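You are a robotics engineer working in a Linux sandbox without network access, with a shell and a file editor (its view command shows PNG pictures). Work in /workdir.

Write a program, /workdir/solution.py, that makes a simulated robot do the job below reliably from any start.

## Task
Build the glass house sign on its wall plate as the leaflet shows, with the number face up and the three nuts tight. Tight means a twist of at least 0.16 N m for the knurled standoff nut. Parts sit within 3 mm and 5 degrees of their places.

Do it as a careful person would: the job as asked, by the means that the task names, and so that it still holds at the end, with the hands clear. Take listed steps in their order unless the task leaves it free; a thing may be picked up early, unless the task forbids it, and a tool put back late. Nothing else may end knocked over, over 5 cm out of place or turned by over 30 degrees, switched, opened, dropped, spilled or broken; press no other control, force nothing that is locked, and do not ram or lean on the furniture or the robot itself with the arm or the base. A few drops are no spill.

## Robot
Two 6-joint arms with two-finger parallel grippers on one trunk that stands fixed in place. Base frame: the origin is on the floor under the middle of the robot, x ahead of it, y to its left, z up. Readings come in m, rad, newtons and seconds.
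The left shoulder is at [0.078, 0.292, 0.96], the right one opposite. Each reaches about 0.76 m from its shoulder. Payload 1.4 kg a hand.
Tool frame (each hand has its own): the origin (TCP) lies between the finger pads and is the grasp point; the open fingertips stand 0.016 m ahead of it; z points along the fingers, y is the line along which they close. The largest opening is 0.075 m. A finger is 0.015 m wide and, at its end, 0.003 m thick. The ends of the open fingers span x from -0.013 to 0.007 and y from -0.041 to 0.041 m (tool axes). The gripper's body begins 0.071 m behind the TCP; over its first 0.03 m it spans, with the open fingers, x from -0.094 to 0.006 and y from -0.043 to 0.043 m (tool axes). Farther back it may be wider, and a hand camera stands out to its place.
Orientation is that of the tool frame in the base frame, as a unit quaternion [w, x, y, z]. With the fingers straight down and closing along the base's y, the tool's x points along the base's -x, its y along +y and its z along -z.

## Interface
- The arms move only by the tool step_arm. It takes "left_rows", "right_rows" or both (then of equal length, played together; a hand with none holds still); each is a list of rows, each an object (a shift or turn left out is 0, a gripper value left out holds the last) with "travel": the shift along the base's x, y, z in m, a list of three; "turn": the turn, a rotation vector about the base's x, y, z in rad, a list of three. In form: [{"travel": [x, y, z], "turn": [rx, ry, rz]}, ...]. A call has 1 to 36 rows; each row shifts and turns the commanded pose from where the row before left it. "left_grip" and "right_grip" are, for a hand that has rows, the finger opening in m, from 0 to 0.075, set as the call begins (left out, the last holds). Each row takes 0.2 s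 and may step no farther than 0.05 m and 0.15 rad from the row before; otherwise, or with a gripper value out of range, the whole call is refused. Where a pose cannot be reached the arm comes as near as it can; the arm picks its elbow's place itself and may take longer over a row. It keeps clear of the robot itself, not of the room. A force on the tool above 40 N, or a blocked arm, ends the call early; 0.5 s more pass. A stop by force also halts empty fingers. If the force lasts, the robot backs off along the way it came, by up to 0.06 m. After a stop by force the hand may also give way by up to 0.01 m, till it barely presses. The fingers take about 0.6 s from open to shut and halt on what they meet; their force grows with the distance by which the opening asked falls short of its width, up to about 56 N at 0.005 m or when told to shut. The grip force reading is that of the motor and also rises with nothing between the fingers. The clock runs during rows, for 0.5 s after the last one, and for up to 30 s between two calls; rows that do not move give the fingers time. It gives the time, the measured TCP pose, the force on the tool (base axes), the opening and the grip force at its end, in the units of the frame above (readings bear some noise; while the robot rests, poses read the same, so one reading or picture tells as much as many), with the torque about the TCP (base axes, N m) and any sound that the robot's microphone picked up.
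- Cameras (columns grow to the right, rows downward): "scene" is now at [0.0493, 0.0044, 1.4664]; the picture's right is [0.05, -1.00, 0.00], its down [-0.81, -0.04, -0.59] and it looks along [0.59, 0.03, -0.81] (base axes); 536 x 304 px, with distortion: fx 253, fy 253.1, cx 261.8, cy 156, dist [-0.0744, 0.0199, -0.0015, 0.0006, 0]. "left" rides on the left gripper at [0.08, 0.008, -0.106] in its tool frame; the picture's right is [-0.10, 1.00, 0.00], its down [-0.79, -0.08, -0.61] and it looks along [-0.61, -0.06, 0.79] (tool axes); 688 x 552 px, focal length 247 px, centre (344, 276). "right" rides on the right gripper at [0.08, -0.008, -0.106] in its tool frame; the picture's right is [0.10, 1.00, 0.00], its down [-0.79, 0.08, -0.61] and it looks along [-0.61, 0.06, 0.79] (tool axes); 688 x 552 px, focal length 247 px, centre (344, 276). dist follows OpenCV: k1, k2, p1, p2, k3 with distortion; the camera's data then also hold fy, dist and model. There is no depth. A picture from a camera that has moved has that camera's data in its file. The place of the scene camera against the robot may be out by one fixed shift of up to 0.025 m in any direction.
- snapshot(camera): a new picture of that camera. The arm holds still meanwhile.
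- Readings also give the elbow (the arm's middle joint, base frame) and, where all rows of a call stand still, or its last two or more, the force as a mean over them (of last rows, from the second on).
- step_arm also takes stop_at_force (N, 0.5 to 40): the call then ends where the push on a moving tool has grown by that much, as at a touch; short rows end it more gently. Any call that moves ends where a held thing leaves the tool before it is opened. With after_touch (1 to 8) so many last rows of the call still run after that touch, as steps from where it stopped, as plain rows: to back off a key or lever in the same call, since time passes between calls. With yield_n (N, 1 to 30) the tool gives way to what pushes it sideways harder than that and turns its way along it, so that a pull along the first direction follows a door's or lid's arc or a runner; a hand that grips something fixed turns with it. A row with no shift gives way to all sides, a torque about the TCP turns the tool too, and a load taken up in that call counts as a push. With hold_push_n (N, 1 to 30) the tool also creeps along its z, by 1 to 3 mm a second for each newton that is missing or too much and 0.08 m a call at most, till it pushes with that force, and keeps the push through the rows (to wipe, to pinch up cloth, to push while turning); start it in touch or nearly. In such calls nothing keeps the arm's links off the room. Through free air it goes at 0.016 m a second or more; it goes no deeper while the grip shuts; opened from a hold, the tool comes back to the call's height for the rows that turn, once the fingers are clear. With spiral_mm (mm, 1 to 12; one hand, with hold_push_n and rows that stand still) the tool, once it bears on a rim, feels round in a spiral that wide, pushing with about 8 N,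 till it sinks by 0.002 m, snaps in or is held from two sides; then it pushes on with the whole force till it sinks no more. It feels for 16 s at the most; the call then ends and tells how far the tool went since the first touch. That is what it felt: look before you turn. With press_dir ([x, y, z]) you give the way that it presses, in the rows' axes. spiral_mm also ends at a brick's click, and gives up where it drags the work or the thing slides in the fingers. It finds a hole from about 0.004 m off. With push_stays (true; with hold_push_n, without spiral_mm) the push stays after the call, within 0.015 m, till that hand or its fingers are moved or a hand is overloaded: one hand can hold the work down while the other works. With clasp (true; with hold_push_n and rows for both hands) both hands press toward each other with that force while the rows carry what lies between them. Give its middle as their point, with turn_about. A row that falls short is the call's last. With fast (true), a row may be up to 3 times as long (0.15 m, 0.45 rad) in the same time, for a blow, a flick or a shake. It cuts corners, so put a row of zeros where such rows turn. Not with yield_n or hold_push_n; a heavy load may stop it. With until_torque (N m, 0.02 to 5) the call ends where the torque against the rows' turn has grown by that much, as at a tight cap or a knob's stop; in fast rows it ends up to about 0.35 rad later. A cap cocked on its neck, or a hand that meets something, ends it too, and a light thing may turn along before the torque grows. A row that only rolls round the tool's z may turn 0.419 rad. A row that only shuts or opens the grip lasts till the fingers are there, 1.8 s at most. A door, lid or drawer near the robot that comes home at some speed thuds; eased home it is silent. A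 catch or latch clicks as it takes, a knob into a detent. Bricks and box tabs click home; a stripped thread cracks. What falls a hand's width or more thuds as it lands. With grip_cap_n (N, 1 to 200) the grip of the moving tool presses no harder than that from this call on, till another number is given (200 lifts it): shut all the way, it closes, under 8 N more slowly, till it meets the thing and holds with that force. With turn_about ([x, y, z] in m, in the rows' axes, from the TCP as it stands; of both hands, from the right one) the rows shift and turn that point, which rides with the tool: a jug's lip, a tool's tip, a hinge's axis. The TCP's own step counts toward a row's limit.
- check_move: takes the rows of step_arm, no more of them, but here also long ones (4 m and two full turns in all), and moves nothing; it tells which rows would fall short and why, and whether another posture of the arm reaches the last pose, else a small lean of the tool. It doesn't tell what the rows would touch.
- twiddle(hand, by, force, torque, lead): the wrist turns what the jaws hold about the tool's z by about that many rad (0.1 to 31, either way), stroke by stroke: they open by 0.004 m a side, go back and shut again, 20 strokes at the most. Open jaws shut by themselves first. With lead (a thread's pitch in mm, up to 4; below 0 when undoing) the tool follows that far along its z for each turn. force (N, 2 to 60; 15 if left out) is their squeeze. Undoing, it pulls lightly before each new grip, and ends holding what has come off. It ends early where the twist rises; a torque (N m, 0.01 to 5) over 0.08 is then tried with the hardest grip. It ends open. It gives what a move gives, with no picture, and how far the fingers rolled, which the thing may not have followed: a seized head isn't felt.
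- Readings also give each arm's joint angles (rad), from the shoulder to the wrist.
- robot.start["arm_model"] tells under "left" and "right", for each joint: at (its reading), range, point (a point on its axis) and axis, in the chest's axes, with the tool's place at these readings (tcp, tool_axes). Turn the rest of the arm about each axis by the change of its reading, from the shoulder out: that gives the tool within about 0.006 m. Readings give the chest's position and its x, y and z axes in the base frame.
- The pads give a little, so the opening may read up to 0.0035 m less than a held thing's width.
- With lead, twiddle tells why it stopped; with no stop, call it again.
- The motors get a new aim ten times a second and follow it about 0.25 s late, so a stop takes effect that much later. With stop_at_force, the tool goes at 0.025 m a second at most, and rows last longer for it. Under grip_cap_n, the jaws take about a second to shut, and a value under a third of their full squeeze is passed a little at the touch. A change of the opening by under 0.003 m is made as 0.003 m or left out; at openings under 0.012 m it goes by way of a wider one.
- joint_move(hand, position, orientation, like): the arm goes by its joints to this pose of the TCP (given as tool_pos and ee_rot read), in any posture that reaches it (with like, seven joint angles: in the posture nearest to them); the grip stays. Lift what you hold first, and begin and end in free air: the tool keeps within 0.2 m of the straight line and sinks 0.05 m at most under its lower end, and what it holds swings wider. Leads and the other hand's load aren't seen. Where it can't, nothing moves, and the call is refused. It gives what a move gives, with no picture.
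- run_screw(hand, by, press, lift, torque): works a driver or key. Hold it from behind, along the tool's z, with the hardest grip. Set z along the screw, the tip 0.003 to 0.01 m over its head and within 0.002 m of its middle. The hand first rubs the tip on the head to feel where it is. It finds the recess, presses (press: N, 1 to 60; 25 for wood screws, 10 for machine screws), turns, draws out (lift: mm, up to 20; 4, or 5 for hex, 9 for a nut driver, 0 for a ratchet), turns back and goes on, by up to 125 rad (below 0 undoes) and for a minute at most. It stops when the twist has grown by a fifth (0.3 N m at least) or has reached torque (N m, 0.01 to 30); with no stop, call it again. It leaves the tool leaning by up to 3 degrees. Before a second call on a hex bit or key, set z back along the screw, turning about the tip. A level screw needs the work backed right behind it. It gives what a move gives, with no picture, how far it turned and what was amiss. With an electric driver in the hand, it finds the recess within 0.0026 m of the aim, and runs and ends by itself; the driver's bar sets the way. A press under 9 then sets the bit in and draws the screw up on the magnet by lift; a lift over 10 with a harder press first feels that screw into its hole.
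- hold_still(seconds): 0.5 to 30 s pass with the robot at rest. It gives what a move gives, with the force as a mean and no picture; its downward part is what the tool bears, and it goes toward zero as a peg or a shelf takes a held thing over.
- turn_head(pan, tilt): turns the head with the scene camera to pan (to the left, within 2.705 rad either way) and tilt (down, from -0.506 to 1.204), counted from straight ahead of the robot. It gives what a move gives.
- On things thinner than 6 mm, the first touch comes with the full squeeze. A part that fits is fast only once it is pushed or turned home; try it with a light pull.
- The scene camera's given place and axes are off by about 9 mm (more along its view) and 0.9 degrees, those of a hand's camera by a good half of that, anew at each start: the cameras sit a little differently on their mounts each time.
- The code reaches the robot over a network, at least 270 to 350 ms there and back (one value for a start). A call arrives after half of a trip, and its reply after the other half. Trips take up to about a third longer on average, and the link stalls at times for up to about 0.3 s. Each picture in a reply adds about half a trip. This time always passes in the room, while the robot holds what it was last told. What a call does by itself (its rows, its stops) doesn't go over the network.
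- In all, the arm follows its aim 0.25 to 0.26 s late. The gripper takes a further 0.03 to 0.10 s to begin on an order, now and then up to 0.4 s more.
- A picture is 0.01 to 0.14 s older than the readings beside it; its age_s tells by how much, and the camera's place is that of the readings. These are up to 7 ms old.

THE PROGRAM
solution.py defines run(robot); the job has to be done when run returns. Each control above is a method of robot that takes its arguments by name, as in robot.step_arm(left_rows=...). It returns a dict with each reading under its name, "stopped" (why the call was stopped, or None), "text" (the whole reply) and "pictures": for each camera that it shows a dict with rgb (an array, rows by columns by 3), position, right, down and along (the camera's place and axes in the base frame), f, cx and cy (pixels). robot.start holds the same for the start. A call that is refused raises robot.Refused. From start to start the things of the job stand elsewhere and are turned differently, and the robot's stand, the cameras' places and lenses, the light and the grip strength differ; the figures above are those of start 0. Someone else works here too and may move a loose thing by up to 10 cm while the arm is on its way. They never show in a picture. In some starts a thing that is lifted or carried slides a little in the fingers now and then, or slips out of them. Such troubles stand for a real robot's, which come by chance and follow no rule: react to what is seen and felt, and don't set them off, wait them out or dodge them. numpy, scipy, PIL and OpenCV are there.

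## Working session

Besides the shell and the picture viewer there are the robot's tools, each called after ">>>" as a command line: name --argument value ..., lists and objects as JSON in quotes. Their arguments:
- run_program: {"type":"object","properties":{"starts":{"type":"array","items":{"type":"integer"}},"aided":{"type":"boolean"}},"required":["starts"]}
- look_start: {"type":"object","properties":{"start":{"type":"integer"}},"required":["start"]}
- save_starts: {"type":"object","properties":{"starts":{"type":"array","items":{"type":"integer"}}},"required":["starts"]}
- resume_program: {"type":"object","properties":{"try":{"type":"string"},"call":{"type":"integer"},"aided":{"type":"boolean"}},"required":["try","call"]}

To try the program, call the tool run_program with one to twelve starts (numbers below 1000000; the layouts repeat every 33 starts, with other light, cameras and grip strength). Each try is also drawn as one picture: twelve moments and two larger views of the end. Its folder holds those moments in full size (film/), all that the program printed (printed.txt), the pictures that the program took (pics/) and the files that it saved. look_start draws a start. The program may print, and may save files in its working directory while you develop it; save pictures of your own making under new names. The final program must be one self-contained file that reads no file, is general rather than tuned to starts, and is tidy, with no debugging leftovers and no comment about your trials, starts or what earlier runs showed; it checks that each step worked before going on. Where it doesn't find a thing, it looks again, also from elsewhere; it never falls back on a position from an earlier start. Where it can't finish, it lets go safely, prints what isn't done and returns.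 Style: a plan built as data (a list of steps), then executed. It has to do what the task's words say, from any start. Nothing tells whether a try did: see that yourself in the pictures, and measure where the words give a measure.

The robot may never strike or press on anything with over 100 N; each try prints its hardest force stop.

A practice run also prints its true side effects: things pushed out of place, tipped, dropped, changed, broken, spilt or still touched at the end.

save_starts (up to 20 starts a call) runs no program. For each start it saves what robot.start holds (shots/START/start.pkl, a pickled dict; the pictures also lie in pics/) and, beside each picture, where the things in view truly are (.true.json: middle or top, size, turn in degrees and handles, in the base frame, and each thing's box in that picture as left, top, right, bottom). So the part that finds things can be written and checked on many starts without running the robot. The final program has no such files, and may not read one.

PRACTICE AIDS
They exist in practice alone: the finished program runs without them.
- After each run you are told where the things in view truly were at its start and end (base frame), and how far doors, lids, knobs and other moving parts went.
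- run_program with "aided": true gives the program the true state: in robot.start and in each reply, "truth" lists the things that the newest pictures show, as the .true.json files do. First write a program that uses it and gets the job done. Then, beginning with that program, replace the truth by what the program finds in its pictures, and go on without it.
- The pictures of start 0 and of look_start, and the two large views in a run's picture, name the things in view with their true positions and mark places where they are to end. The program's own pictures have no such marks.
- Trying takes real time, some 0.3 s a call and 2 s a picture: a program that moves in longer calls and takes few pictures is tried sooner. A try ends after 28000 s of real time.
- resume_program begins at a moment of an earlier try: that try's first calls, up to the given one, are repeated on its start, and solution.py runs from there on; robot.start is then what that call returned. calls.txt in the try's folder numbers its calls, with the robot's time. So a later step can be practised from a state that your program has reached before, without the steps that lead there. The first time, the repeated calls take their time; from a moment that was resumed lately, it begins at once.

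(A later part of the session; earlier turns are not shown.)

```bash
cd /workdir && cat cell.py devlog.py
```

```text
from find import *
from devlog import *  # DEV

TRAVEL_HEIGHT = 0.147
# How far before and above a point the fingertips stand for a close look at it, and the hand's pitch; the best first.
PEERS = [(0, 0.05, 28), (0.02, 0.06, 38), (0.05, 0.09, 42), (0.09, 0.09, 40), (0.09, 0.14, 45), (0.14, 0.11, 40), (0.19, 0.13, 40)]


class Trouble(Exception):
    """A step has not worked."""


def apex_at(point, R):
    """The tool pose that has the fingertips' lowest corner at a point."""
    return Pose(point - R @ [np.clip(-0.001 - 0.028 * R[2, 0], -0.008, 0.006), 0, 0.016], R)


def shifted(pose, by):
    return Pose(pose.p + by, pose.R)


def straight(a, b, step=0.012):
    """Poses on the straight way from a to b."""
    d = b.minus(a)
    n = int(max(np.linalg.norm(d[:3]) / step, np.linalg.norm(d[3:]) / 0.2)) + 1
    return [a.moved(d * (i + 1) / n) for i in range(n)]


def swing(pose, axis, angle):
    """Poses on the way round an upright axis, by so many degrees."""
    n = int(abs(angle) / 7.5) + 1
    return [Pose(axis, rot(np.radians(angle) * (i + 1) / n * Z)) @ Pose(-axis) @ pose for i in range(n)]


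def gap(solids, points):
    """How far the points keep from the convex solids."""
    return min(outside(solid, points).min() for solid in solids)


class Cell:
    """The robot, its model of the work place, and the means to move and to look."""

    def __init__(self, robot):
        self.robot = robot
        self.arms = [Arm(robot.start, side) for side in ("left", "right")]
        self.board = Body("board", Pose(MAT_TOP * Z), None, board_shapes())
        self.plate = Body("plate", Pose(PLATE_PLACE), self.board, plate_shapes(), resting(1, 0.7))
        self.parts = [Part(kind, Pose(rest_place(kind, i)), self.board) for kind in RADIUS for i in range(1 if kind in POSTS else 3)]
        self.lost = []

    def things(self):
        return [self.board, self.plate] + self.parts

    def bodies(self):
        return self.things() + [arm.tool for arm in self.arms]

    def other(self, arm):
        return self.arms[arm is self.arms[0]]

    def held(self, arm):
        return [part for part in self.parts if part.parent is arm.tool]

    def lose(self, part):
        """Takes a part out of the model till it is found again."""
        part.hand_over(self.board, part.doubt)
        self.parts.remove(part)
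        self.lost.append(part)

    def hand(self, arm, opening):
        return gripper_shapes(round(opening, 3)) + arm.fittings

    def cloud(self, arm):
        """Points on the hand and on what it holds, in the tool's frame."""
        return np.concatenate([s.cloud for s in self.hand(arm, 0.05)] + [part.pose(part.cloud()) for part in self.held(arm)])

    def clearance(self, arm, pose, opening, skip=()):
        """How far the hand at this pose keeps from the things on the table."""
        solids = self.hand(arm, opening)
        corners, least, cloud = pose(np.concatenate([s.cloud for s in solids])), 1.0, []
        for body in self.things():
            if body not in skip and body.parent not in [a.tool for a in self.arms]:
                place = body.world()
                least = min(least, gap(body.solids(), place.inv()(corners)))
                cloud.append(place(body.cloud()))
        return min(least, gap(solids, pose.inv()(np.concatenate(cloud))))

    def apart(self, poses):
        """How far the two hands at these poses keep from each other, with what they hold."""
        return min(gap(self.hand(arm, 0.05), (poses[arm].inv() @ poses[self.other(arm)])(self.cloud(self.other(arm)))) for arm in poses)

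    def play(self, aims, grips=None, gain=0.0, wait=0, **options):
        """Sends joint aims to the arms. Tells whether they were played to their end."""
        rows = {arm: arm.rows(a) for arm, a in aims.items()}
        count = max(len(r) for r in rows.values()) + wait
        ways = {arm: a[-1] - ([arm.aim] + a)[-2] for arm, a in aims.items()}
        for first in range(0, count, 36):
            call = dict(options)
            for arm in aims:
                call[arm.side + "_rows"] = (rows[arm] + [{}] * (count - len(rows[arm])))[first:first + 36]
                if grips and arm in grips:
                    call[arm.side + "_grip"] = grips[arm]
            reply = self.robot.step_arm(**call)
            for arm in self.arms:
                arm.read(reply)
            if reply["stopped"] or "out of reach" in reply["text"]:
                self.come_to_rest(aims, "left the tool" in reply["text"])
                return False
        for arm in aims:
            arm.aim = aims[arm][-1]
            arm.learn(ways[arm], gain)
        return True

    def come_to_rest(self, arms, slipped):
        """Waits for these arms after a stop, which has left their aims where they stood."""
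        reply = self.robot.hold_still(seconds=0.5)
        for arm in arms:
            arm.load = NO_LOAD if slipped else arm.load
            arm.read(reply)
            arm.aim = arm.q - arm.sag(arm.q)
        for part in (part for arm in arms for part in self.held(arm) if slipped):
            self.lose(part)
            raise Trouble(f"the {part.name} has slipped out of the fingers")

    def route(self, arm, poses, q):
        path = []
        for pose in poses:
            q, room = arm.solve(pose, q)
            if room < -0.1:
                note("unreachable", pose.p, q)  # DEV
                raise Trouble(f"the {arm.side} hand can't reach {np.round(pose.p, 2)}")
            path.append(q)
        return path

    def move(self, arm, poses, grip=None, pause=0, pace=0.02, **options):
        """Takes an arm through these tool poses, after a pause of so many rows in which the fingers may work."""
        aims = [arm.aim] * pause + arm.aims(self.route(arm, poses, arm.now()), pace)
        return self.play({arm: aims}, None if grip is None else {arm: grip}, **options)

    def nudge(self, arm, move, gain=0.4):
        """Makes a small move of the tool from where it stands."""
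        aim = arm.nudged(move)
        rows = int(np.linalg.norm(move[:3]) / 0.0035) + 1
        return self.play({arm: list(np.linspace(arm.aim, aim, rows + 1)[1:])}, gain=gain)

    def unload(self, arm):
        """Lets what a hand carries sink onto its support."""
        aim, arm.load = arm.aim + arm.sag(arm.q), NO_LOAD
        self.play({arm: list(np.linspace(arm.aim, aim, 4)[1:])})

    def settle(self, arm, pose, within, tries=6):
        """Nudges the tool to within so many m of a pose (along x, y and z), as far as the readings tell."""
        misses = []  # DEV
        for _ in range(tries):
            miss = pose.minus(arm.tool.pose)
            misses.append(fmt(miss[:3]))  # DEV
            if (np.abs(miss[:3]) < within).all() or not self.nudge(arm, miss * np.repeat([0.85, 0.4], 3)):
                break
        note("  settle", arm.side, *misses)  # DEV

    def rise(self, arm, height, **options):
        """Takes a hand straight up."""
        self.move(arm, straight(arm.tool.pose, arm.eased(shifted(arm.tool.pose, height * Z), arm.tool.pose.p)), **options)

    def grip(self, arm, opening, wait=2, **options):
        return self.play({arm: [arm.aim]}, {arm: opening}, wait=wait, **options)

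    def raised(self, arm, q):
        """Joint angles near q at which the hand and its load pass over everything on the board."""
        pose = arm.chain(q)[0]
        short = self.board.pose.p[2] + TRAVEL_HEIGHT + 0.004 * arm.load[0] - pose(self.cloud(arm))[:, 2].min()
        home = unit((arm.pivots[0] - pose.p) * [1, 1, 0])
        for back in np.arange(0, 0.1, 0.01) if short > 0 else ():
            higher, room = arm.solve(shifted(pose, short * Z + back * home), q)
            if room > 0.01:
                return higher
        return q

    def overhead(self, arm, goal):
        """Joint angles that lead straight up, across and straight down to a tool pose."""
        first, last = arm.now(), self.route(arm, [goal], NEUTRAL)[0]
        if np.abs(last - first).max() < 0.02:
            return [last]
        path = []
        for q in (first, last):
            low, high = arm.chain(q)[0], arm.chain(self.raised(arm, q))[0]
            path.append([q] + [arm.solve(pose, q)[0] for pose in straight(low, high, 0.04)])
        across = np.linspace(path[0][-1], path[1][-1], int(np.abs(path[0][-1] - path[1][-1]).max() / 0.35) + 2)[1:-1]
        path = path[0] + [self.raised(arm, q) for q in across] + path[1][::-1]
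        return [q for q, before in zip(path[1:], path) if np.abs(q - before).max() > 1e-3]

    def staggered(self, goals, pace):
        """Aims that take both hands to their goals, one waiting for the other if need be, and whether they keep well apart."""
        ways = [[arm.aim] + arm.aims(self.overhead(arm, goals[arm]), pace) for arm in self.arms]
        cargo = [np.concatenate([[0 * X]] + [part.pose(part.cloud()) for part in self.held(arm)])[::3] for arm in self.arms]
        left, right = ([arm.balls(q, points) for q in way] for arm, way, points in zip(self.arms, ways, cargo))
        gaps = np.array([[(cdist(a, b) - r[:, None] - s).min() for b, s in right] for a, r in left])
        enough = min(0.06, gaps[0, 0], gaps[-1, -1]) - 0.005

        def least(waits):
            rows = [np.clip(np.arange(sum(gaps.shape)) - wait, 0, n - 1) for wait, n in zip(waits, gaps.shape)]
            return min(gaps[tuple(rows)].min(), enough)

        waits = max(((n * first, n * (1 - first)) for n in range(max(gaps.shape)) for first in (0, 1)), key=least)
        if any(waits) or least(waits) < enough: note("  stagger", waits, "%.0f %.0f %.0f" % (least((0, 0)) * 1e3, least(waits) * 1e3, enough * 1e3))  # DEV
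        return {arm: way[:1] * wait + way[1:] for arm, way, wait in zip(self.arms, ways, waits)}, least(waits) >= enough

    def travel(self, goals, grips=None, pace=0.042):
        """Takes both hands over the work to these poses, by way of their parks where they would get in each other's way."""
        def go(aims, grips):
            if not self.play(aims, grips, gain=0.8, wait=1):
                raise Trouble("a hand was stopped on its way")

        aims, apart = self.staggered(goals, pace)
        if not apart:
            go(self.staggered({arm: arm.tool.pose if self.held(arm) else self.park(arm) for arm in self.arms}, pace)[0], None)
            aims = self.staggered(goals, pace)[0]
        go(aims, grips)

    def park(self, arm):
        return Pose([0.33, 0.37 * arm.sign, self.board.pose.p[2] + 0.24], facing(0, 35))

    def visit(self, arm, pose, grip=None):
        """Takes one hand to a pose, and the other out of its way."""
        self.travel({arm: pose, self.other(arm): self.park(self.other(arm))}, None if grip is None else {arm: grip})

    def picture(self, camera):
        return Picture(self.robot.snapshot(camera=camera)["pictures"][camera])

    def locate(self, view, tool):
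        """Fits a hand's pose to its picture, searching the wider the less is known of it."""
        pose, doubt = tool.pose, tool.doubt
        reach = min(36, 3000 * np.sqrt(np.diag(doubt)[:3].max()))
        trials = [(reach, 0 * X)] + [(max(reach, 24), reach / 1800 * way) for way in (0 * X, X, -X, Y, -Y, Z, -Z)]
        results = []
        for reach, shift in trials:
            tool.pose = shifted(pose, shift)
            if reach > 6:
                aim_camera(view, tool, reach)
            fit([view], {tool: (pose, doubt * (4 if results else 1))}, (9, 6, 4, 3) if reach > 12 else (5, 3))
            results.append(((agreement([view]) or 0) - 0.12 * bool(results), tool.pose))
            if results[-1][0] > (0.5 if reach > 12 else 0.36):
                break
        if len(results) > 1: note("  trials", *["%.2f" % r[0] for r in results])  # DEV
        tool.pose = max(results, key=lambda result: result[0])[1]
        if tool.pose is not results[0][1]:
            tool.doubt = 4 * doubt

    def look(self, arms, seek=None, tag=""):
        """Takes pictures with these hands and fits their poses and those of the things in view.

        seek gives, for some bodies, the moves by which they may have left the model's place."""
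        views = [View(self.picture(arm.side), arm.camera, self.bodies()) for arm in arms]
        record(self, "state", tag, len(arms))  # DEV
        expected = {arm.tool: arm.tool.pose for arm in arms}
        for arm, view in zip(arms, views):
            self.locate(view, arm.tool)
        for body, moves in (seek or {}).items():
            before = body.pose
            for some in moves:
                scan(views, body, some, toll=0.1)
            if np.abs(body.pose.minus(before)).max() > 1e-6:
                note("  moved", body.name, fmt(body.pose.minus(before)))  # DEV
                body.doubt = 25 * body.doubt
        in_view = {view.bodies[i] for view in views for i in view.owner} | {self.plate}
        priors = {tool: (pose, tool.doubt) for tool, pose in expected.items()}
        priors.update({body: (body.pose, body.doubt) for body in self.things()[1:] if body in in_view or body in (seek or ())})
        cov = fit(views, priors, (4, 3, 2, 2), swell=0.5)
        record(self, "fitted", tag, len(arms), views, priors, seek)  # DEV
        for body in priors:
            floor = spread(0.05, 0.01) if body in expected else spread(0.25, 0.25)
            body.doubt = cov[body] + np.minimum(floor, np.diag(np.maximum(np.diag(body.doubt - cov[body]), 0)))
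        for arm, view in zip(arms, views):
            share = agreement([view]) or 0
            if share < 0.25:
                arm.tool.pose = expected[arm.tool]
                raise Trouble(f"the {arm.side} camera doesn't make out the board")
            if share > 0.33:
                arm.sighted()
        return views

    def kept(self, views):
        """These views with the hands fixed where they now are, for use after they have moved on."""
        hands = [Body(arm.side, arm.tool.pose, None, arm.tool.shapes) for arm in self.arms]
        return [View(view.picture, Body("camera", view.camera.world()), self.things() + hands) for view in views]

    def look_out(self, x, y, z, yaw, pitch):
        """Looks with both hands, the left from this place over the board and the right from its mirror image."""
        goals = {arm: arm.drawn_in(apex_at(self.board.pose([x, y * arm.sign, z]), facing(yaw * arm.sign, pitch))) for arm in self.arms}
        self.travel(goals, {arm: OPEN for arm in self.arms})
        return self.kept(self.look(self.arms, tag="out"))

    def peer(self, point):
        """Looks down on a point from close by, with each hand that gets there."""
        views = []
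        for arm in sorted(self.arms, key=lambda a: np.linalg.norm(a.tool.pose.p - point)):
            for (back, up, pitch), aside in product(PEERS, (0, 25, -25)):
                R = facing(arm.bearing(point) - arm.sign * aside, pitch)
                pose = apex_at(point + up * Z - back * unit(R[:, 2] * [1, 1, 0]), R)
                sight = View(None, Body("camera", pose @ arm.camera.pose), [self.board])
                if arm.room([pose], 0.05) > 0.05 and self.clearance(arm, pose, OPEN) > 0.02 and sight.clear(point[None])[0]:
                    self.visit(arm, pose, OPEN)
                    views += self.kept(self.look([arm], tag="peer"))
                    break
        return views
import pickle, time, builtins, os
import numpy as np
np.set_printoptions(linewidth=200, suppress=True, precision=4, legacy="1.25")
T0 = time.time()
os.getcwd() == "/workdir" or os.makedirs("log", exist_ok=True)
STATE = dict(calls=0, move=0.0, pic=0.0, pics=0, n=0, recent=[], reply={}, truth=None)


def note(*a):
    with open("dev.txt", "a") as f:
        builtins.print(*a, file=f)


def fmt(d):
    d = np.asarray(d)
    return "[" + " ".join("%.1f" % v for v in d[:3] * 1e3) + (" ; " + " ".join("%.1f" % v for v in np.degrees(d[3:])) if len(d) > 3 else "") + "]"


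class Spy:
    def __init__(self, robot):
        self.robot, self.start, self.Refused = robot, robot.start, robot.Refused
        for t in robot.start.get("truth") or []:
            if "board" in t["name"]:
                STATE["C"] = np.array([t["centre"][0] + 0.02, t["centre"][1], 0.76])

    def __getattr__(self, name):
        def call(**k):
            t = time.time()
            STATE["calls"] += 1
            r = getattr(self.robot, name)(**k)
            if r.get("truth"):
                STATE["truth"] = r["truth"]
                for x in r["truth"]:
                    if "board" in x["name"] and "C" not in STATE:
                        STATE["C"] = np.array([x["centre"][0] + 0.02, x["centre"][1], 0.76])
            if name == "snapshot":
                STATE["pic"] += time.time() - t
                STATE["pics"] += 1
                STATE["recent"] = STATE["recent"][-3:] + [(k["camera"], r["pictures"][k["camera"]])]
            else:
                STATE["move"] += time.time() - t
                STATE["reply"] = {a: b for a, b in r.items() if a not in ("pictures", "truth")}
                odd = [l for l in r["text"].split("\n") if ("reach" in l or "sound" in l or "stop" in l or "heard" in l or "left the" in l) and "so far" not in l]
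                if odd:
                    note("   !!", r["time"], odd)
            return r
        return call


def state(c):
    B = c.bodies() + [a.camera for a in c.arms]
    return [(b.name, b.pose.p, b.pose.R, B.index(b.parent) if b.parent else None) for b in B], [a.opening for a in c.arms]


def record(c, kind, tag, n, views=None, priors=None, seek=None):
    if kind == "state":
        STATE["before"] = state(c)
        return
    STATE["n"] += 1
    B = c.bodies()
    pickle.dump(dict(tag=tag, before=STATE["before"], state=state(c), pics=STATE["recent"][-n:], truth=STATE["truth"], reply=STATE["reply"],
                     priors={B.index(b): (p.p, p.R, cov) for b, (p, cov) in priors.items() if b in B}), open("log/%03d.pkl" % STATE["n"], "wb"))
    from vis import agreement, Pose
    out = []
    for k, b in enumerate(B):
        if b in priors and (b.name in ("left", "right") or b in (seek or ())):
            was = Pose(*STATE["before"][0][k][1:3])
            tool = b.name in ("left", "right")
            out.append(f"| {b.name} {fmt(b.pose.minus(was))} " + "/".join("%.2f" % (agreement([v], None if tool else [b]) or -1) for v in views if not tool or v.camera.parent is b))
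    note("look#%d" % STATE["n"], tag, *out)


NAMES = {"long": "long", "short": "short", "bush": "bush", "nut": "nut", "green": "green", "clear": "clear", "plate": "plate"}


def truth(c, body):
    """True place relative to the true board, mm."""
    if not STATE["truth"] or STATE.get("C") is None:
        return ""
    p = c.board.pose.inv()(body.middle() if hasattr(body, "middle") else body.world().p)
    T = [t for t in STATE["truth"] if NAMES[body.name] in t["name"]]
    if not T:
        return ""
    t = min(T, key=lambda t: np.linalg.norm(t["centre"] - STATE["C"] - p))
    return f"true {np.round((t['centre'] - STATE['C']) * 1e3).astype(int)} y{t['yaw']:.0f} t{t['tilt']}"


def checkpoint(c, name):
    robot, c.robot = c.robot, None
    pickle.dump((c, {k: STATE[k] for k in ("calls", "n", "C") if k in STATE}), open(f"ck_{name}.pkl", "wb"))
    c.robot = robot
    note(f"=== {name}: calls {STATE['calls']} sim {STATE['reply'].get('time')} real {time.time() - T0:.0f} cpu {time.process_time():.0f} move {STATE['move']:.0f} pic {STATE['pic']:.0f}/{STATE['pics']}")


def nut_yaw(c, nut):
    T = [t for t in STATE["truth"] or [] if "nut" in t["name"]]
    if not T or "C" not in STATE:
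        return 0
    p = c.board.pose.inv()(nut.middle())
    return min(T, key=lambda t: np.linalg.norm(t["centre"] - STATE["C"] - p))["yaw"]


def dump(c):
    STATE["troubles"] = STATE.get("troubles", 0) + 1
    for part in c.lost + [p for a in c.arms for p in c.held(a)]:
        for t in STATE["truth"] or []:
            if NAMES[part.name] in t["name"] and "C" in STATE:
                note("    is", part.name, np.round((t["centre"] - STATE["C"]) * 1e3).astype(int), "y", t["yaw"], "t", t["tilt"])
    checkpoint(c, "t%d" % STATE["troubles"])
```

```bash
cd /workdir && cat arm.py kit.py find.py
```

```text
from kit import *

JOINTS = [0, 1, 3, 4, 5, 6]
FRICTION = np.radians([0.16, 0.33, 0.27, 0.24, 0.22, 0.2])
PLAY = np.radians([0.13, 0, 0, 0, 0, 0])
STIFFNESS = np.array([80, 80, 80, 10, 10, 10])
# The elbow's room counts for less, since a stretched arm is hard to steer.
ROOM = np.array([1, 1, 0.15, 1, 1, 1])
OPEN = 0.075
NO_LOAD = (0.0, np.zeros(3))
NEUTRAL = np.array([0, 0.5, 1.8, -0.2, 1.57, 0])
# Balls (x, y, z, radius) that fill out the wrist, the gripper, its open fingers and its camera.
HAND_BALLS = np.array([(-0.044, 0, -0.14, 0.045), (-0.044, 0, -0.085, 0.06), (0.075, 0, -0.11, 0.03), (0.035, 0, -0.1, 0.02)]
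                      + [(x, side * y, z, r) for side in (-1, 1) for x, y, z, r in ((-0.025, 0.03, -0.04, 0.035), (0, 0.025, 0, 0.022))])


def facing(yaw, pitch, roll=0.0):
    """The tool's axes: fingers leaning by pitch from straight down, toward yaw (degrees)."""
    yaw, pitch, roll = np.radians([yaw, pitch, roll])
    return rot(yaw * Z) @ rot(-pitch * Y) @ np.diag([-1.0, 1, -1]) @ rot(roll * Z)


def heading(way):
    return np.degrees(np.arctan2(way[1], way[0]))


class Arm:
    """One arm: its kinematics, and what pictures have shown of the error in its readings.

    The joints are soft: each comes to rest off its aim by its sag, give or take its friction."""

    def __init__(self, start, side):
        self.side, self.sign = side, 1 if side == "left" else -1
        model, chest = start["arm_model"][side], np.array(start["chest position"])
        self.zero, self.limits = np.array(model["at"])[JOINTS], np.array(model["range"])[JOINTS] + [0.002, -0.002]
        self.pivots, self.axes = np.array(model["point"])[JOINTS] + chest, unit(np.array(model["axis"])[JOINTS])
        u, _, vt = np.linalg.svd(np.array(model["tool_axes"]).T)
        self.tip = Pose(model["tcp"] + chest, u @ vt)
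        self.sightings, self.leftovers = [], None
        self.offset, self.stand, self.slack = np.zeros(6), np.zeros(3), np.zeros(6)
        self.load, self.way_out = NO_LOAD, None
        self.tool = Body(side, Pose(), doubt=spread(25, 4))
        along = unit(np.array([-0.609, -0.06 * self.sign, 0.791]))
        down = unit(np.cross(along, [-0.098 * self.sign, 0.995, 0]))
        self.camera = Body("camera", Pose([0.0797, 0.008 * self.sign, -0.106], np.c_[np.cross(down, along), down, along]), self.tool)
        self.fittings = camera_shapes(self.camera.pose)
        self.q = np.array(start[side + "_joint angles"])[JOINTS]
        self.read(start)
        self.aim = self.q.copy()

    def links(self, q):
        """The tool's pose at these joint angles as the robot reckons it, and the joints' pivots and axes."""
        R, p, pivots, axes = np.eye(3), np.zeros(3), [], []
        for pivot, axis, angle in zip(self.pivots, self.axes, q - self.zero):
            pivots.append(R @ pivot + p)
            axes.append(R @ axis)
            R = R @ rot(axis * angle)
            p = pivots[-1] - R @ pivot
        return Pose(p, R) @ self.tip, pivots, axes

    def nominal(self, q):
        """The tool's pose at these joint angles as the robot reckons it, and its Jacobian."""
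        pose, pivots, axes = self.links(q)
        return pose, np.r_[np.cross(axes, pose.p - pivots).T, np.transpose(axes)]

    def balls(self, q, cargo):
        """The middles and radii of balls that fill out the forearm, the hand, and points of a cargo in the tool's frame."""
        pose, pivots, _ = self.links(q)
        middles = np.r_[np.linspace(pivots[2], pivots[3], 7), pivots[4:], pose(HAND_BALLS[:, :3]), pose(cargo)]
        return middles, np.r_[np.full(9, 0.04), HAND_BALLS[:, 3], np.full(len(cargo), 0.005)]

    def chain(self, q):
        """The tool's true pose at these joint readings, and its Jacobian."""
        pose, J = self.nominal(q + self.offset)
        error = slide(self.stand)
        if self.leftovers:
            places, errors, last = self.leftovers
            distance = ((places - q) ** 2).sum(1)
            w = 1 / (0.15 ** 2 + distance) ** 2
            error = error + w @ errors / (w.sum() + 10) + last * np.exp(-distance[-1] / 0.4 ** 2)
        return pose.moved(error), J

    def sighted(self):
        """Keeps what a picture has shown of the tool's true pose, and fits the joints' offsets and the arm's stand anew."""
        here = self.now()
        self.sightings = [s for s in self.sightings if np.linalg.norm(s[0] - here) > 0.1] + [(here, self.tool.pose)]
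        noise = np.repeat([0.0012, 0.005], 3)
        prior = 1 / np.r_[np.full(6, np.radians(2.5)), 0.025, 0.025, 0.012]
        self.leftovers = None
        for _ in range(2):
            A, b = [np.diag(prior)], [-prior * np.r_[self.offset, self.stand]]
            for q, seen in self.sightings:
                pose, J = self.chain(q)
                A.append(np.c_[J, np.eye(6, 3)] / noise[:, None])
                b.append(seen.minus(pose) / noise)
            step = np.linalg.lstsq(np.concatenate(A), np.concatenate(b), rcond=None)[0]
            self.offset, self.stand = self.offset + step[:6], self.stand + step[6:]
        errors = np.array([seen.minus(self.chain(q)[0]) for q, seen in self.sightings])
        self.leftovers = [np.array([q for q, _ in self.sightings]), errors, np.zeros(6)]
        self.leftovers[2] = self.tool.pose.minus(self.chain(here)[0])

    def now(self):
        """The joint readings, with the play between motor and link."""
        return self.q + self.slack

    def read(self, reply):
        """Takes in new readings; the tool's position has finer digits than the joint angles."""
        q = np.array(reply[self.side + "_joint angles"])[JOINTS]
        pose, J = self.nominal(q)
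        q = q + J[:3].T @ np.linalg.solve(J[:3] @ J[:3].T + 0.003 * np.eye(3), reply[self.side + "_tool_pos"] - pose.p)
        way = np.linalg.norm(q - self.q)
        far = 0.3 if len(self.sightings) > 3 else 0.8
        self.tool.doubt = self.tool.doubt + J @ J.T * np.radians(0.02 + 0.08 * min(way / 0.01, 1) + far * min(way, 1)) ** 2
        self.slack = np.clip(self.slack - (q - self.q), -PLAY, PLAY)
        self.q, self.opening = q, reply[self.side + "_opening"]
        self.force, self.torque = np.array(reply[self.side + "_force"]), np.array(reply[self.side + "_wrist_torque"])
        self.tool.pose, self.tool.shapes = self.chain(self.now())[0], gripper_shapes(round(self.opening, 3), 0.0012)

    def solve(self, pose, q=None):
        """Joint angles for a tool pose, and by how much (rad) they keep inside their limits."""
        q = self.now() if q is None else q
        scale = np.repeat([1, 0.2], 3)
        for _ in range(25):
            now, J = self.chain(q)
            miss = pose.minus(now) * scale
            if np.linalg.norm(miss) < 5e-5:
                aim = q - self.sag(q)
                return q, min((ROOM * (aim - self.limits[:, 0])).min(), (self.limits[:, 1] - aim).min())
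            J = J * scale[:, None]
            step = np.linalg.solve(J.T @ J + 1e-5 * np.eye(6), J.T @ miss)
            q = q + step * min(1, 0.5 / np.abs(step).max())
        return q, -1.0

    def sag(self, q):
        """How far the joints settle off their aims, under the load (its weight, and its place in the tool's frame)."""
        weight, place = self.load
        if not weight:
            return np.zeros(6)
        pose, J = self.chain(q)
        return J.T @ np.r_[-weight * Z, np.cross(pose.R @ place, -weight * Z)] / STIFFNESS

    def aims(self, path, pace):
        """Joint aims, one a row, that take the arm through these joint angles in spite of friction and play."""
        aims, last = [self.aim], self.now()
        for q in path:
            end = q - self.sag(q) + (FRICTION + PLAY) * np.clip((q - last) / np.radians(0.15), -1, 1)
            end = np.clip(end, *self.limits.T)
            step = self.nominal(end)[0].minus(self.nominal(aims[-1])[0])
            n = int(max(np.linalg.norm(step[:3]) / pace, np.linalg.norm(step[3:]) / 0.14, np.abs(end - aims[-1]).max() / 0.2)) + 1
            aims += list(np.linspace(aims[-1], end, n + 1)[1:])
            last = q
        return aims[1:]

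    def nudged(self, move):
        """The aim that makes a small move. A joint that turns back has first to cross its friction and play."""
        J = self.chain(self.now())[1] * np.repeat([1, 0.2], 3)[:, None]
        step = np.linalg.solve(J.T @ J + 2e-4 * np.eye(6), J.T @ (move * np.repeat([1, 0.2], 3)))
        way = np.sign(step) * (np.abs(step) > np.radians(0.04))
        idle = np.clip((self.q - self.aim - self.sag(self.q)) * way + FRICTION, 0, 2 * FRICTION) + self.slack * way + PLAY
        return np.clip(self.aim + step + 0.5 * way * idle, *self.limits.T)

    def rows(self, aims):
        """The rows for step_arm that lead through these aims."""
        rows, last = [], self.aim
        for aim in aims:
            for n in range(1, 30):
                poses = [self.nominal(q)[0] for q in np.linspace(last, aim, n + 1)]
                steps = [b.minus(a) for a, b in zip(poses, poses[1:])]
                if all(np.linalg.norm(s[:3]) < 0.0495 and np.linalg.norm(s[3:]) < 0.149 for s in steps):
                    break
            rows += [{"travel": s[:3].tolist(), "turn": s[3:].tolist()} for s in steps]
            last = aim
        return rows

    def learn(self, way, gain):
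        """Corrects the aim, which the robot doesn't tell, from where the joints came to rest after a free move that ended this way."""
        lag = self.q - self.aim - self.sag(self.q)
        error = np.where(np.abs(way) > np.radians(0.08), lag + FRICTION * np.sign(way), lag - np.clip(lag, -FRICTION, FRICTION))
        self.aim = self.aim + gain * error

    def bearing(self, point):
        """The way from the shoulder to a point, in degrees."""
        return heading(point - self.pivots[0])

    def room(self, poses, enough=0.0):
        """How far (rad) the joints keep inside their limits at these poses; it gives up once that is not enough."""
        q, least = NEUTRAL, 1.0
        for pose in poses:
            q, room = self.solve(pose, q)
            least = min(least, room)
            if least <= enough:
                break
        return least

    def drawn_in(self, pose):
        """The pose, drawn toward the shoulder by as little as brings it well within reach."""
        home = unit((self.pivots[0] - pose.p) * [1, 1, 0])
        poses = (pose.moved(back * home) for back in np.arange(0, 0.25, 0.01))
        return next((p for p in poses if self.room([p], 0.06) > 0.06), pose)

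    def eased(self, pose, pivot):
        """The pose, leaned about a pivot by as little as brings it within reach."""
        across = rot(np.radians(self.bearing(pose([0, 0, -0.186]))) * Z) @ Y
        for lean in sorted(np.radians(np.arange(-10, 10.1, 0.5)), key=abs):
            leaned = Pose(pivot, rot(lean * across)) @ Pose(-pivot) @ pose
            if self.room([leaned]) > 0.012:
                return leaned
        return pose
from vis import *

# The kit, in the board's frame: its origin is on the mat under the wall plate's middle.
STUDS = [0.05 * np.array([np.cos(a), np.sin(a), 0]) for a in np.radians([0, 120, 240])]
MAT_TOP = 0.76
STUD_TOP = 0.123
POST_TOP = 0.06
PLATE_PLACE = (0.0008, 0.0002, 0.0004)
POSTS = {"green": (0.02, 0.235), "clear": (0.02, -0.235)}
MAT_FRONT, MAT_BACK, MAT_SIDE = -0.179, 0.137, 0.347
ROW_X = -0.13
ROW_Y = {"long": (0.206, 0.258, 0.31), "short": (0.05, 0.102, 0.154),
         "bush": (-0.05, -0.102, -0.154), "nut": (-0.206, -0.258, -0.31)}
RADIUS = {"long": 0.0093, "short": 0.0093, "bush": 0.0103, "nut": 0.0113, "green": 0.0673, "clear": 0.0824}
HEIGHT = {"long": 0.028, "short": 0.016, "bush": 0.005, "nut": 0.0145, "green": 0.005, "clear": 0.005}
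SEAT = {"long": 0.0552, "green": 0.0834, "short": 0.0886, "clear": 0.1047, "bush": 0.1098, "nut": 0.1148}
WEIGHT = {"long": 0.15, "short": 0.1, "bush": 0.0, "nut": 0.15, "green": 1.75, "clear": 2.6}
SMALL, TWO_ENDED = ("long", "short", "bush", "nut"), ("bush", "nut")
# How far a part's foot reaches under its origin.
FOOT = {"long": 0, "short": 0, "bush": 0.0038, "nut": 0, "green": 0, "clear": 0}
# Runs of the outline of the number on the clear disc, in mm, with the paint on their left.
NUMBER = [[(-15.7, 27.3), (-16.1, 3.8)], [(-10.6, 5.2), (-10.4, 19.2)], [(7.7, 12.4), (-10.5, 27.7)],
          [(-5.7, 17.6), (7.6, 6.2), (16.1, 3.9), (23.1, 7.1), (26.0, 14.6)], [(24.5, -28.9), (24.9, -5.4)],
          [(19.4, -6.8), (19.1, -21.3)], [(17.6, -22.3), (-16.1, -7.7)], [(-16.2, -13.4), (22.5, -29.6)]]


def box(lo, hi):
    return np.array([(x, y, z) for x in (lo[0], hi[0]) for y in (lo[1], hi[1]) for z in (lo[2], hi[2])])


def board_shapes():
    """The mat's rim, the nest, the posts and the bushes' holders; then the board, the table and the leaflet's room."""
    rim = [line([MAT_BACK, -MAT_SIDE, 0], [MAT_BACK, MAT_SIDE, 0], X, MAT),
           line([MAT_FRONT, -MAT_SIDE, -0.001], [MAT_FRONT, MAT_SIDE, -0.001], -X, MAT)]
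    rim += [line([MAT_FRONT, s * MAT_SIDE, 0], [MAT_BACK, s * MAT_SIDE, 0], s * Y, MAT) for s in (-1, 1)]
    nest = [(0.058 * np.cos(a), 0.058 * np.sin(a)) for a in np.radians(np.arange(30, 360, 60))]
    return ([Marks(Edges.join(rim)), Block(nest, 0, 0.05, WOOD, top=False)]
            + [Cylinder(0.0338, 0, POST_TOP, WOOD, at=at, top=False) for at in POSTS.values()]
            + [Cylinder(0.0086, 0, 0.012, WOOD, at=(ROW_X, y), top=False) for y in ROW_Y["bush"]]
            + [Lump(box((-0.181, -0.35, -0.02), (0.14, 0.35, -0.001))), Lump(box((-0.4, -0.7, -0.06), (0.4, 0.7, -0.02))),
               Lump(box((0.15, -0.35, -0.02), (0.3, 0.35, 0.25)))])


def plate_shapes():
    shapes = [Block([s[:2] for s in STUDS], 0.05, SEAT["long"], ANY, rounding=0.0148)]
    for s in STUDS:
        shapes += [Cylinder(0.003, SEAT["long"] + 0.001, STUD_TOP - 0.002, ANY, at=s, top=False, bottom=False),
                   Cylinder(0.0018, STUD_TOP - 0.001, STUD_TOP, ANY, at=s, bottom=False)]
    return shapes


def part_shapes(kind, contrast=LIGHT):
    """A part's shapes. Its origin is the middle of its underside (of a bush: of its flange's underside)."""
    r, h = RADIUS[kind], HEIGHT[kind]
    if kind == "nut":
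        return [Cylinder(r, 0, h - 0.0015, contrast, top=False), Cylinder(r - 0.0013, h - 0.0015, h, contrast, bottom=False)]
    if kind == "bush":
        return [Cylinder(r, 0, h, contrast), Cylinder(0.0049, -FOOT[kind], 0, contrast, top=False)]
    if kind == "green":
        return [Cylinder(r, 0, h, GREEN), Marks(Edges.join([circle(0.005, s + h * Z, MINT) for s in STUDS]), Z)]
    if kind == "clear":
        inner = circle(0.0715, h * Z)
        paint = [circle(0.0755, h * Z, LIGHT), Edges(inner.points, inner.step, -inner.out, LIGHT)]
        for run in NUMBER:
            p = np.c_[np.array(run) * 1e-3, np.full(len(run), h)]
            paint += [line(a, b, np.cross(unit(b - a), Z), LIGHT, 0.0003) for a, b in zip(p, p[1:])]
        return [Cylinder(r, 0, h, MINT), Marks(Edges.join(paint), Z)]
    return [Cylinder(r, 0, h, contrast)]


def bore_marks(kind):
    """The dark mouths of a small part's bore; a nut is closed at its top."""
    ends = [(-FOOT[kind], -Z)] + [(HEIGHT[kind], Z)] * (kind != "nut")
    return [Marks(circle(0.0034, z * Z, DARK), way) for z, way in ends]


class Part(Body):
    """A loose part of the kit, till it has a stud."""

    def __init__(self, kind, pose, parent):
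        super().__init__(kind, pose, parent, part_shapes(kind), resting(1.5, 1.5 if kind in POSTS else 0.02))
        self.stud, self.home = None, pose

    def middle(self):
        return self.world()(HEIGHT[self.name] / 2 * Z)

    def axis(self):
        return self.world().R[:, 2]

    def width(self, R):
        """Its width between the fingers of a tool with these axes."""
        return HEIGHT[self.name] + FOOT[self.name] if abs(self.axis() @ R[:, 1]) > 0.7 else 2 * RADIUS[self.name]


def rest_place(kind, i=0):
    """Where the kit's layout has a part."""
    if kind in POSTS:
        return np.array([*POSTS[kind], POST_TOP])
    return np.array([ROW_X, ROW_Y[kind][i], 0.012 if kind == "bush" else 0.0])


# A finger in the tool's frame, in mm (x, y outward from its pad, z): runs of its outline with their outward ways,
# and the corners of its two convex pieces.
FINGER = [([(-6.7, 0, 14.7), (-16, 0, 5), (-26, 0.5, -6.7), (-39.4, 1.3, -23.1)], (-1, 0, 1)),
          ([(5.9, 3.2, 14), (5.9, 6.3, -4), (6, 7.7, -11.7), (5.9, 16.3, -31.9), (6, 22.9, -47.9)], (0, 1, 0)),
          ([(5, 0, 16), (-7, 0, 16)], (0, -1, 0.3)),
          ([(6, 0.3, 16), (6, 2.7, 16)], (0, 0, 1))]
FINGER_PIECES = [[(6, 0, 16), (-8, 0, 16), (6, 3, 16), (-8, 3, 16), (6, 0, -12), (6, 8, -12), (-31, 0, -12), (-31, 8, -12)],
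                 [(6, 0, -12), (6, 8, -12), (-31, 0, -12), (-31, 8, -12), (6, 0, -70), (6, 30, -60), (-60, 0, -45),
                  (-94, 0, -70), (-94, 25, -70)]]


def on_finger(points, side, opening):
    return (np.array(points) * 1e-3 + opening / 2 * Y) * [1, side, 1]


def finger_marks(opening):
    runs = []
    for side in (-1, 1):
        for points, out in FINGER:
            p = on_finger(points, side, opening)
            runs += [line(a, b, np.array(out) * [1, side, 1], DARK, 0.0002) for a, b in zip(p, p[1:])]
    return [Marks(Edges.join(runs))]


@lru_cache(64)
def gripper_shapes(opening, margin=0.0):
    """The fingers, grown by a margin, the gripper's body and the wrist."""
    grown = box([-margin] * 3, [margin] * 3) if margin else np.zeros((1, 3))
    fingers = [Lump((on_finger(piece, side, opening)[:, None] + grown).reshape(-1, 3))
               for side in (-1, 1) for piece in FINGER_PIECES]
    return fingers + [Lump(box((-0.096, -0.046, -0.101), (0.008, 0.046, -0.069))), Lump(box((-0.08, -0.036, -0.23), (-0.008, 0.036, -0.1)))]


def camera_shapes(mount):
    """The hand camera's housing and its stalk."""
    housing = mount(box([-0.012, -0.012, -0.02], [0.012, 0.012, 0.002]))
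    return [Lump(housing), Lump(np.r_[box((0.0, -0.006, -0.098), (0.008, 0.006, -0.082)), mount.p + box([-0.006] * 3, [0.006] * 3)])]
from arm import *


def supports(things):
    """Points on the table and on the tops of the things, with room above them for a small part."""
    board = things[0].pose
    grid = board(list(product(np.arange(-0.33, 0.2, 0.004), np.arange(-0.52, 0.52, 0.004), [0]))) * [1, 1, 0]
    solids = [(body.world(), shape) for body in things if body.name not in SMALL for shape in body.solids()]
    points = []
    for place, shape in solids:
        top = place(shape.cloud)[:, 2].max()
        if top < board.p[2] + STUD_TOP - 0.005:
            points.append(grid[outside(shape, place.inv()(grid + (top - 0.002) * Z)) < 0] + top * Z)
    points = np.concatenate(points)
    for place, shape in solids:
        points = points[outside(shape, place.inv()(points + 0.008 * Z)) > 0.004]
    return points


def paleness(view, points):
    """How much paler the picture is at these points than a part's width from them; nan where they are not in view."""
    pc = view.camera.world().inv()(points)
    uv, size = view.picture.project(pc), 0.012 * view.picture.f[0] / np.maximum(pc[:, 2], 0.02)
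    seen = (pc[:, 2] > 0.05) & view.picture.inside(uv, 10)
    seen[seen] = view.clear(points[seen])
    for body in view.bodies:
        if body.name in SMALL:
            seen &= np.linalg.norm(uv - view.pixels(body.middle()), axis=1) > size
    right = unit(np.cross(pc, Y))
    around = np.stack([np.cos(a) * right + np.sin(a) * np.cross(unit(pc), right) for a in np.arange(12) * np.pi / 6], 1)
    blue = cv2.GaussianBlur(view.picture.img[..., 2], (0, 0), 1.5)
    inner, outer = (np.concatenate([view.picture.sample(some, blue) for some in np.array_split(view.picture.project(pc[:, None] + r * around), 4)])
                    for r in (0.0055, 0.02))
    inner, outer = inner.mean(1), np.sort(outer, 1)[:, 7]
    return np.where(seen, (inner - outer) / (0.1 + inner + outer), np.nan)


def blobs(views, points, near, count):
    """The points at which the pictures agree best on a pale thing that the model lacks, with a leaning to near ones."""
    pale = np.array([paleness(view, points + 0.008 * Z) for view in views])
    score = np.nansum(np.tanh(4 * pale), 0) / (np.isfinite(pale).sum(0) + 1) - np.linalg.norm((points - near)[:, :2], axis=1)
    found = []
    for _ in range(count):
        found.append(points[score.argmax()])
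        score[np.linalg.norm(points - found[-1], axis=1) < 0.014] = -np.inf
    return found


def rest_poses(kind, point, turns):
    """The ways in which a small part may rest on a point."""
    h, two_ended = HEIGHT[kind], kind in TWO_ENDED
    poses = [Pose(point + FOOT[kind] * Z)] + [Pose(point + h * Z, rot(np.pi * X))] * two_ended
    for angle in np.arange(0, np.pi * (1 + two_ended), np.pi / turns):
        R = rot(angle * Z) @ rot(np.pi / 2 * Y)
        poses.append(Pose(point + RADIUS[kind] * Z - h / 2 * R[:, 2], R))
    return poses


Match = namedtuple("Match", "evidence score pose")


def match(views, kind, poses, moves, on_stud=False):
    """The best fit of a small part to the pictures, from any of these poses by any of these moves.

    On a stud it may stand before the white leaflet, so any edge counts there, though for less."""
    body = Part(kind, None, None)
    body.shapes = part_shapes(kind, ANY) if on_stud else part_shapes(kind, PALE) + bore_marks(kind)
    views = [View(view.picture, view.camera, view.bodies + [body]) for view in views]
    matches = []
    for body.pose in poses:
        score = scan(views, body, moves, spacing=1) - 0.15 * on_stud
        matches.append(Match((score - 0.3) * sum(len(view.uv) for view in views), score, body.pose))
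    return max(matches, key=lambda m: m.evidence)
```

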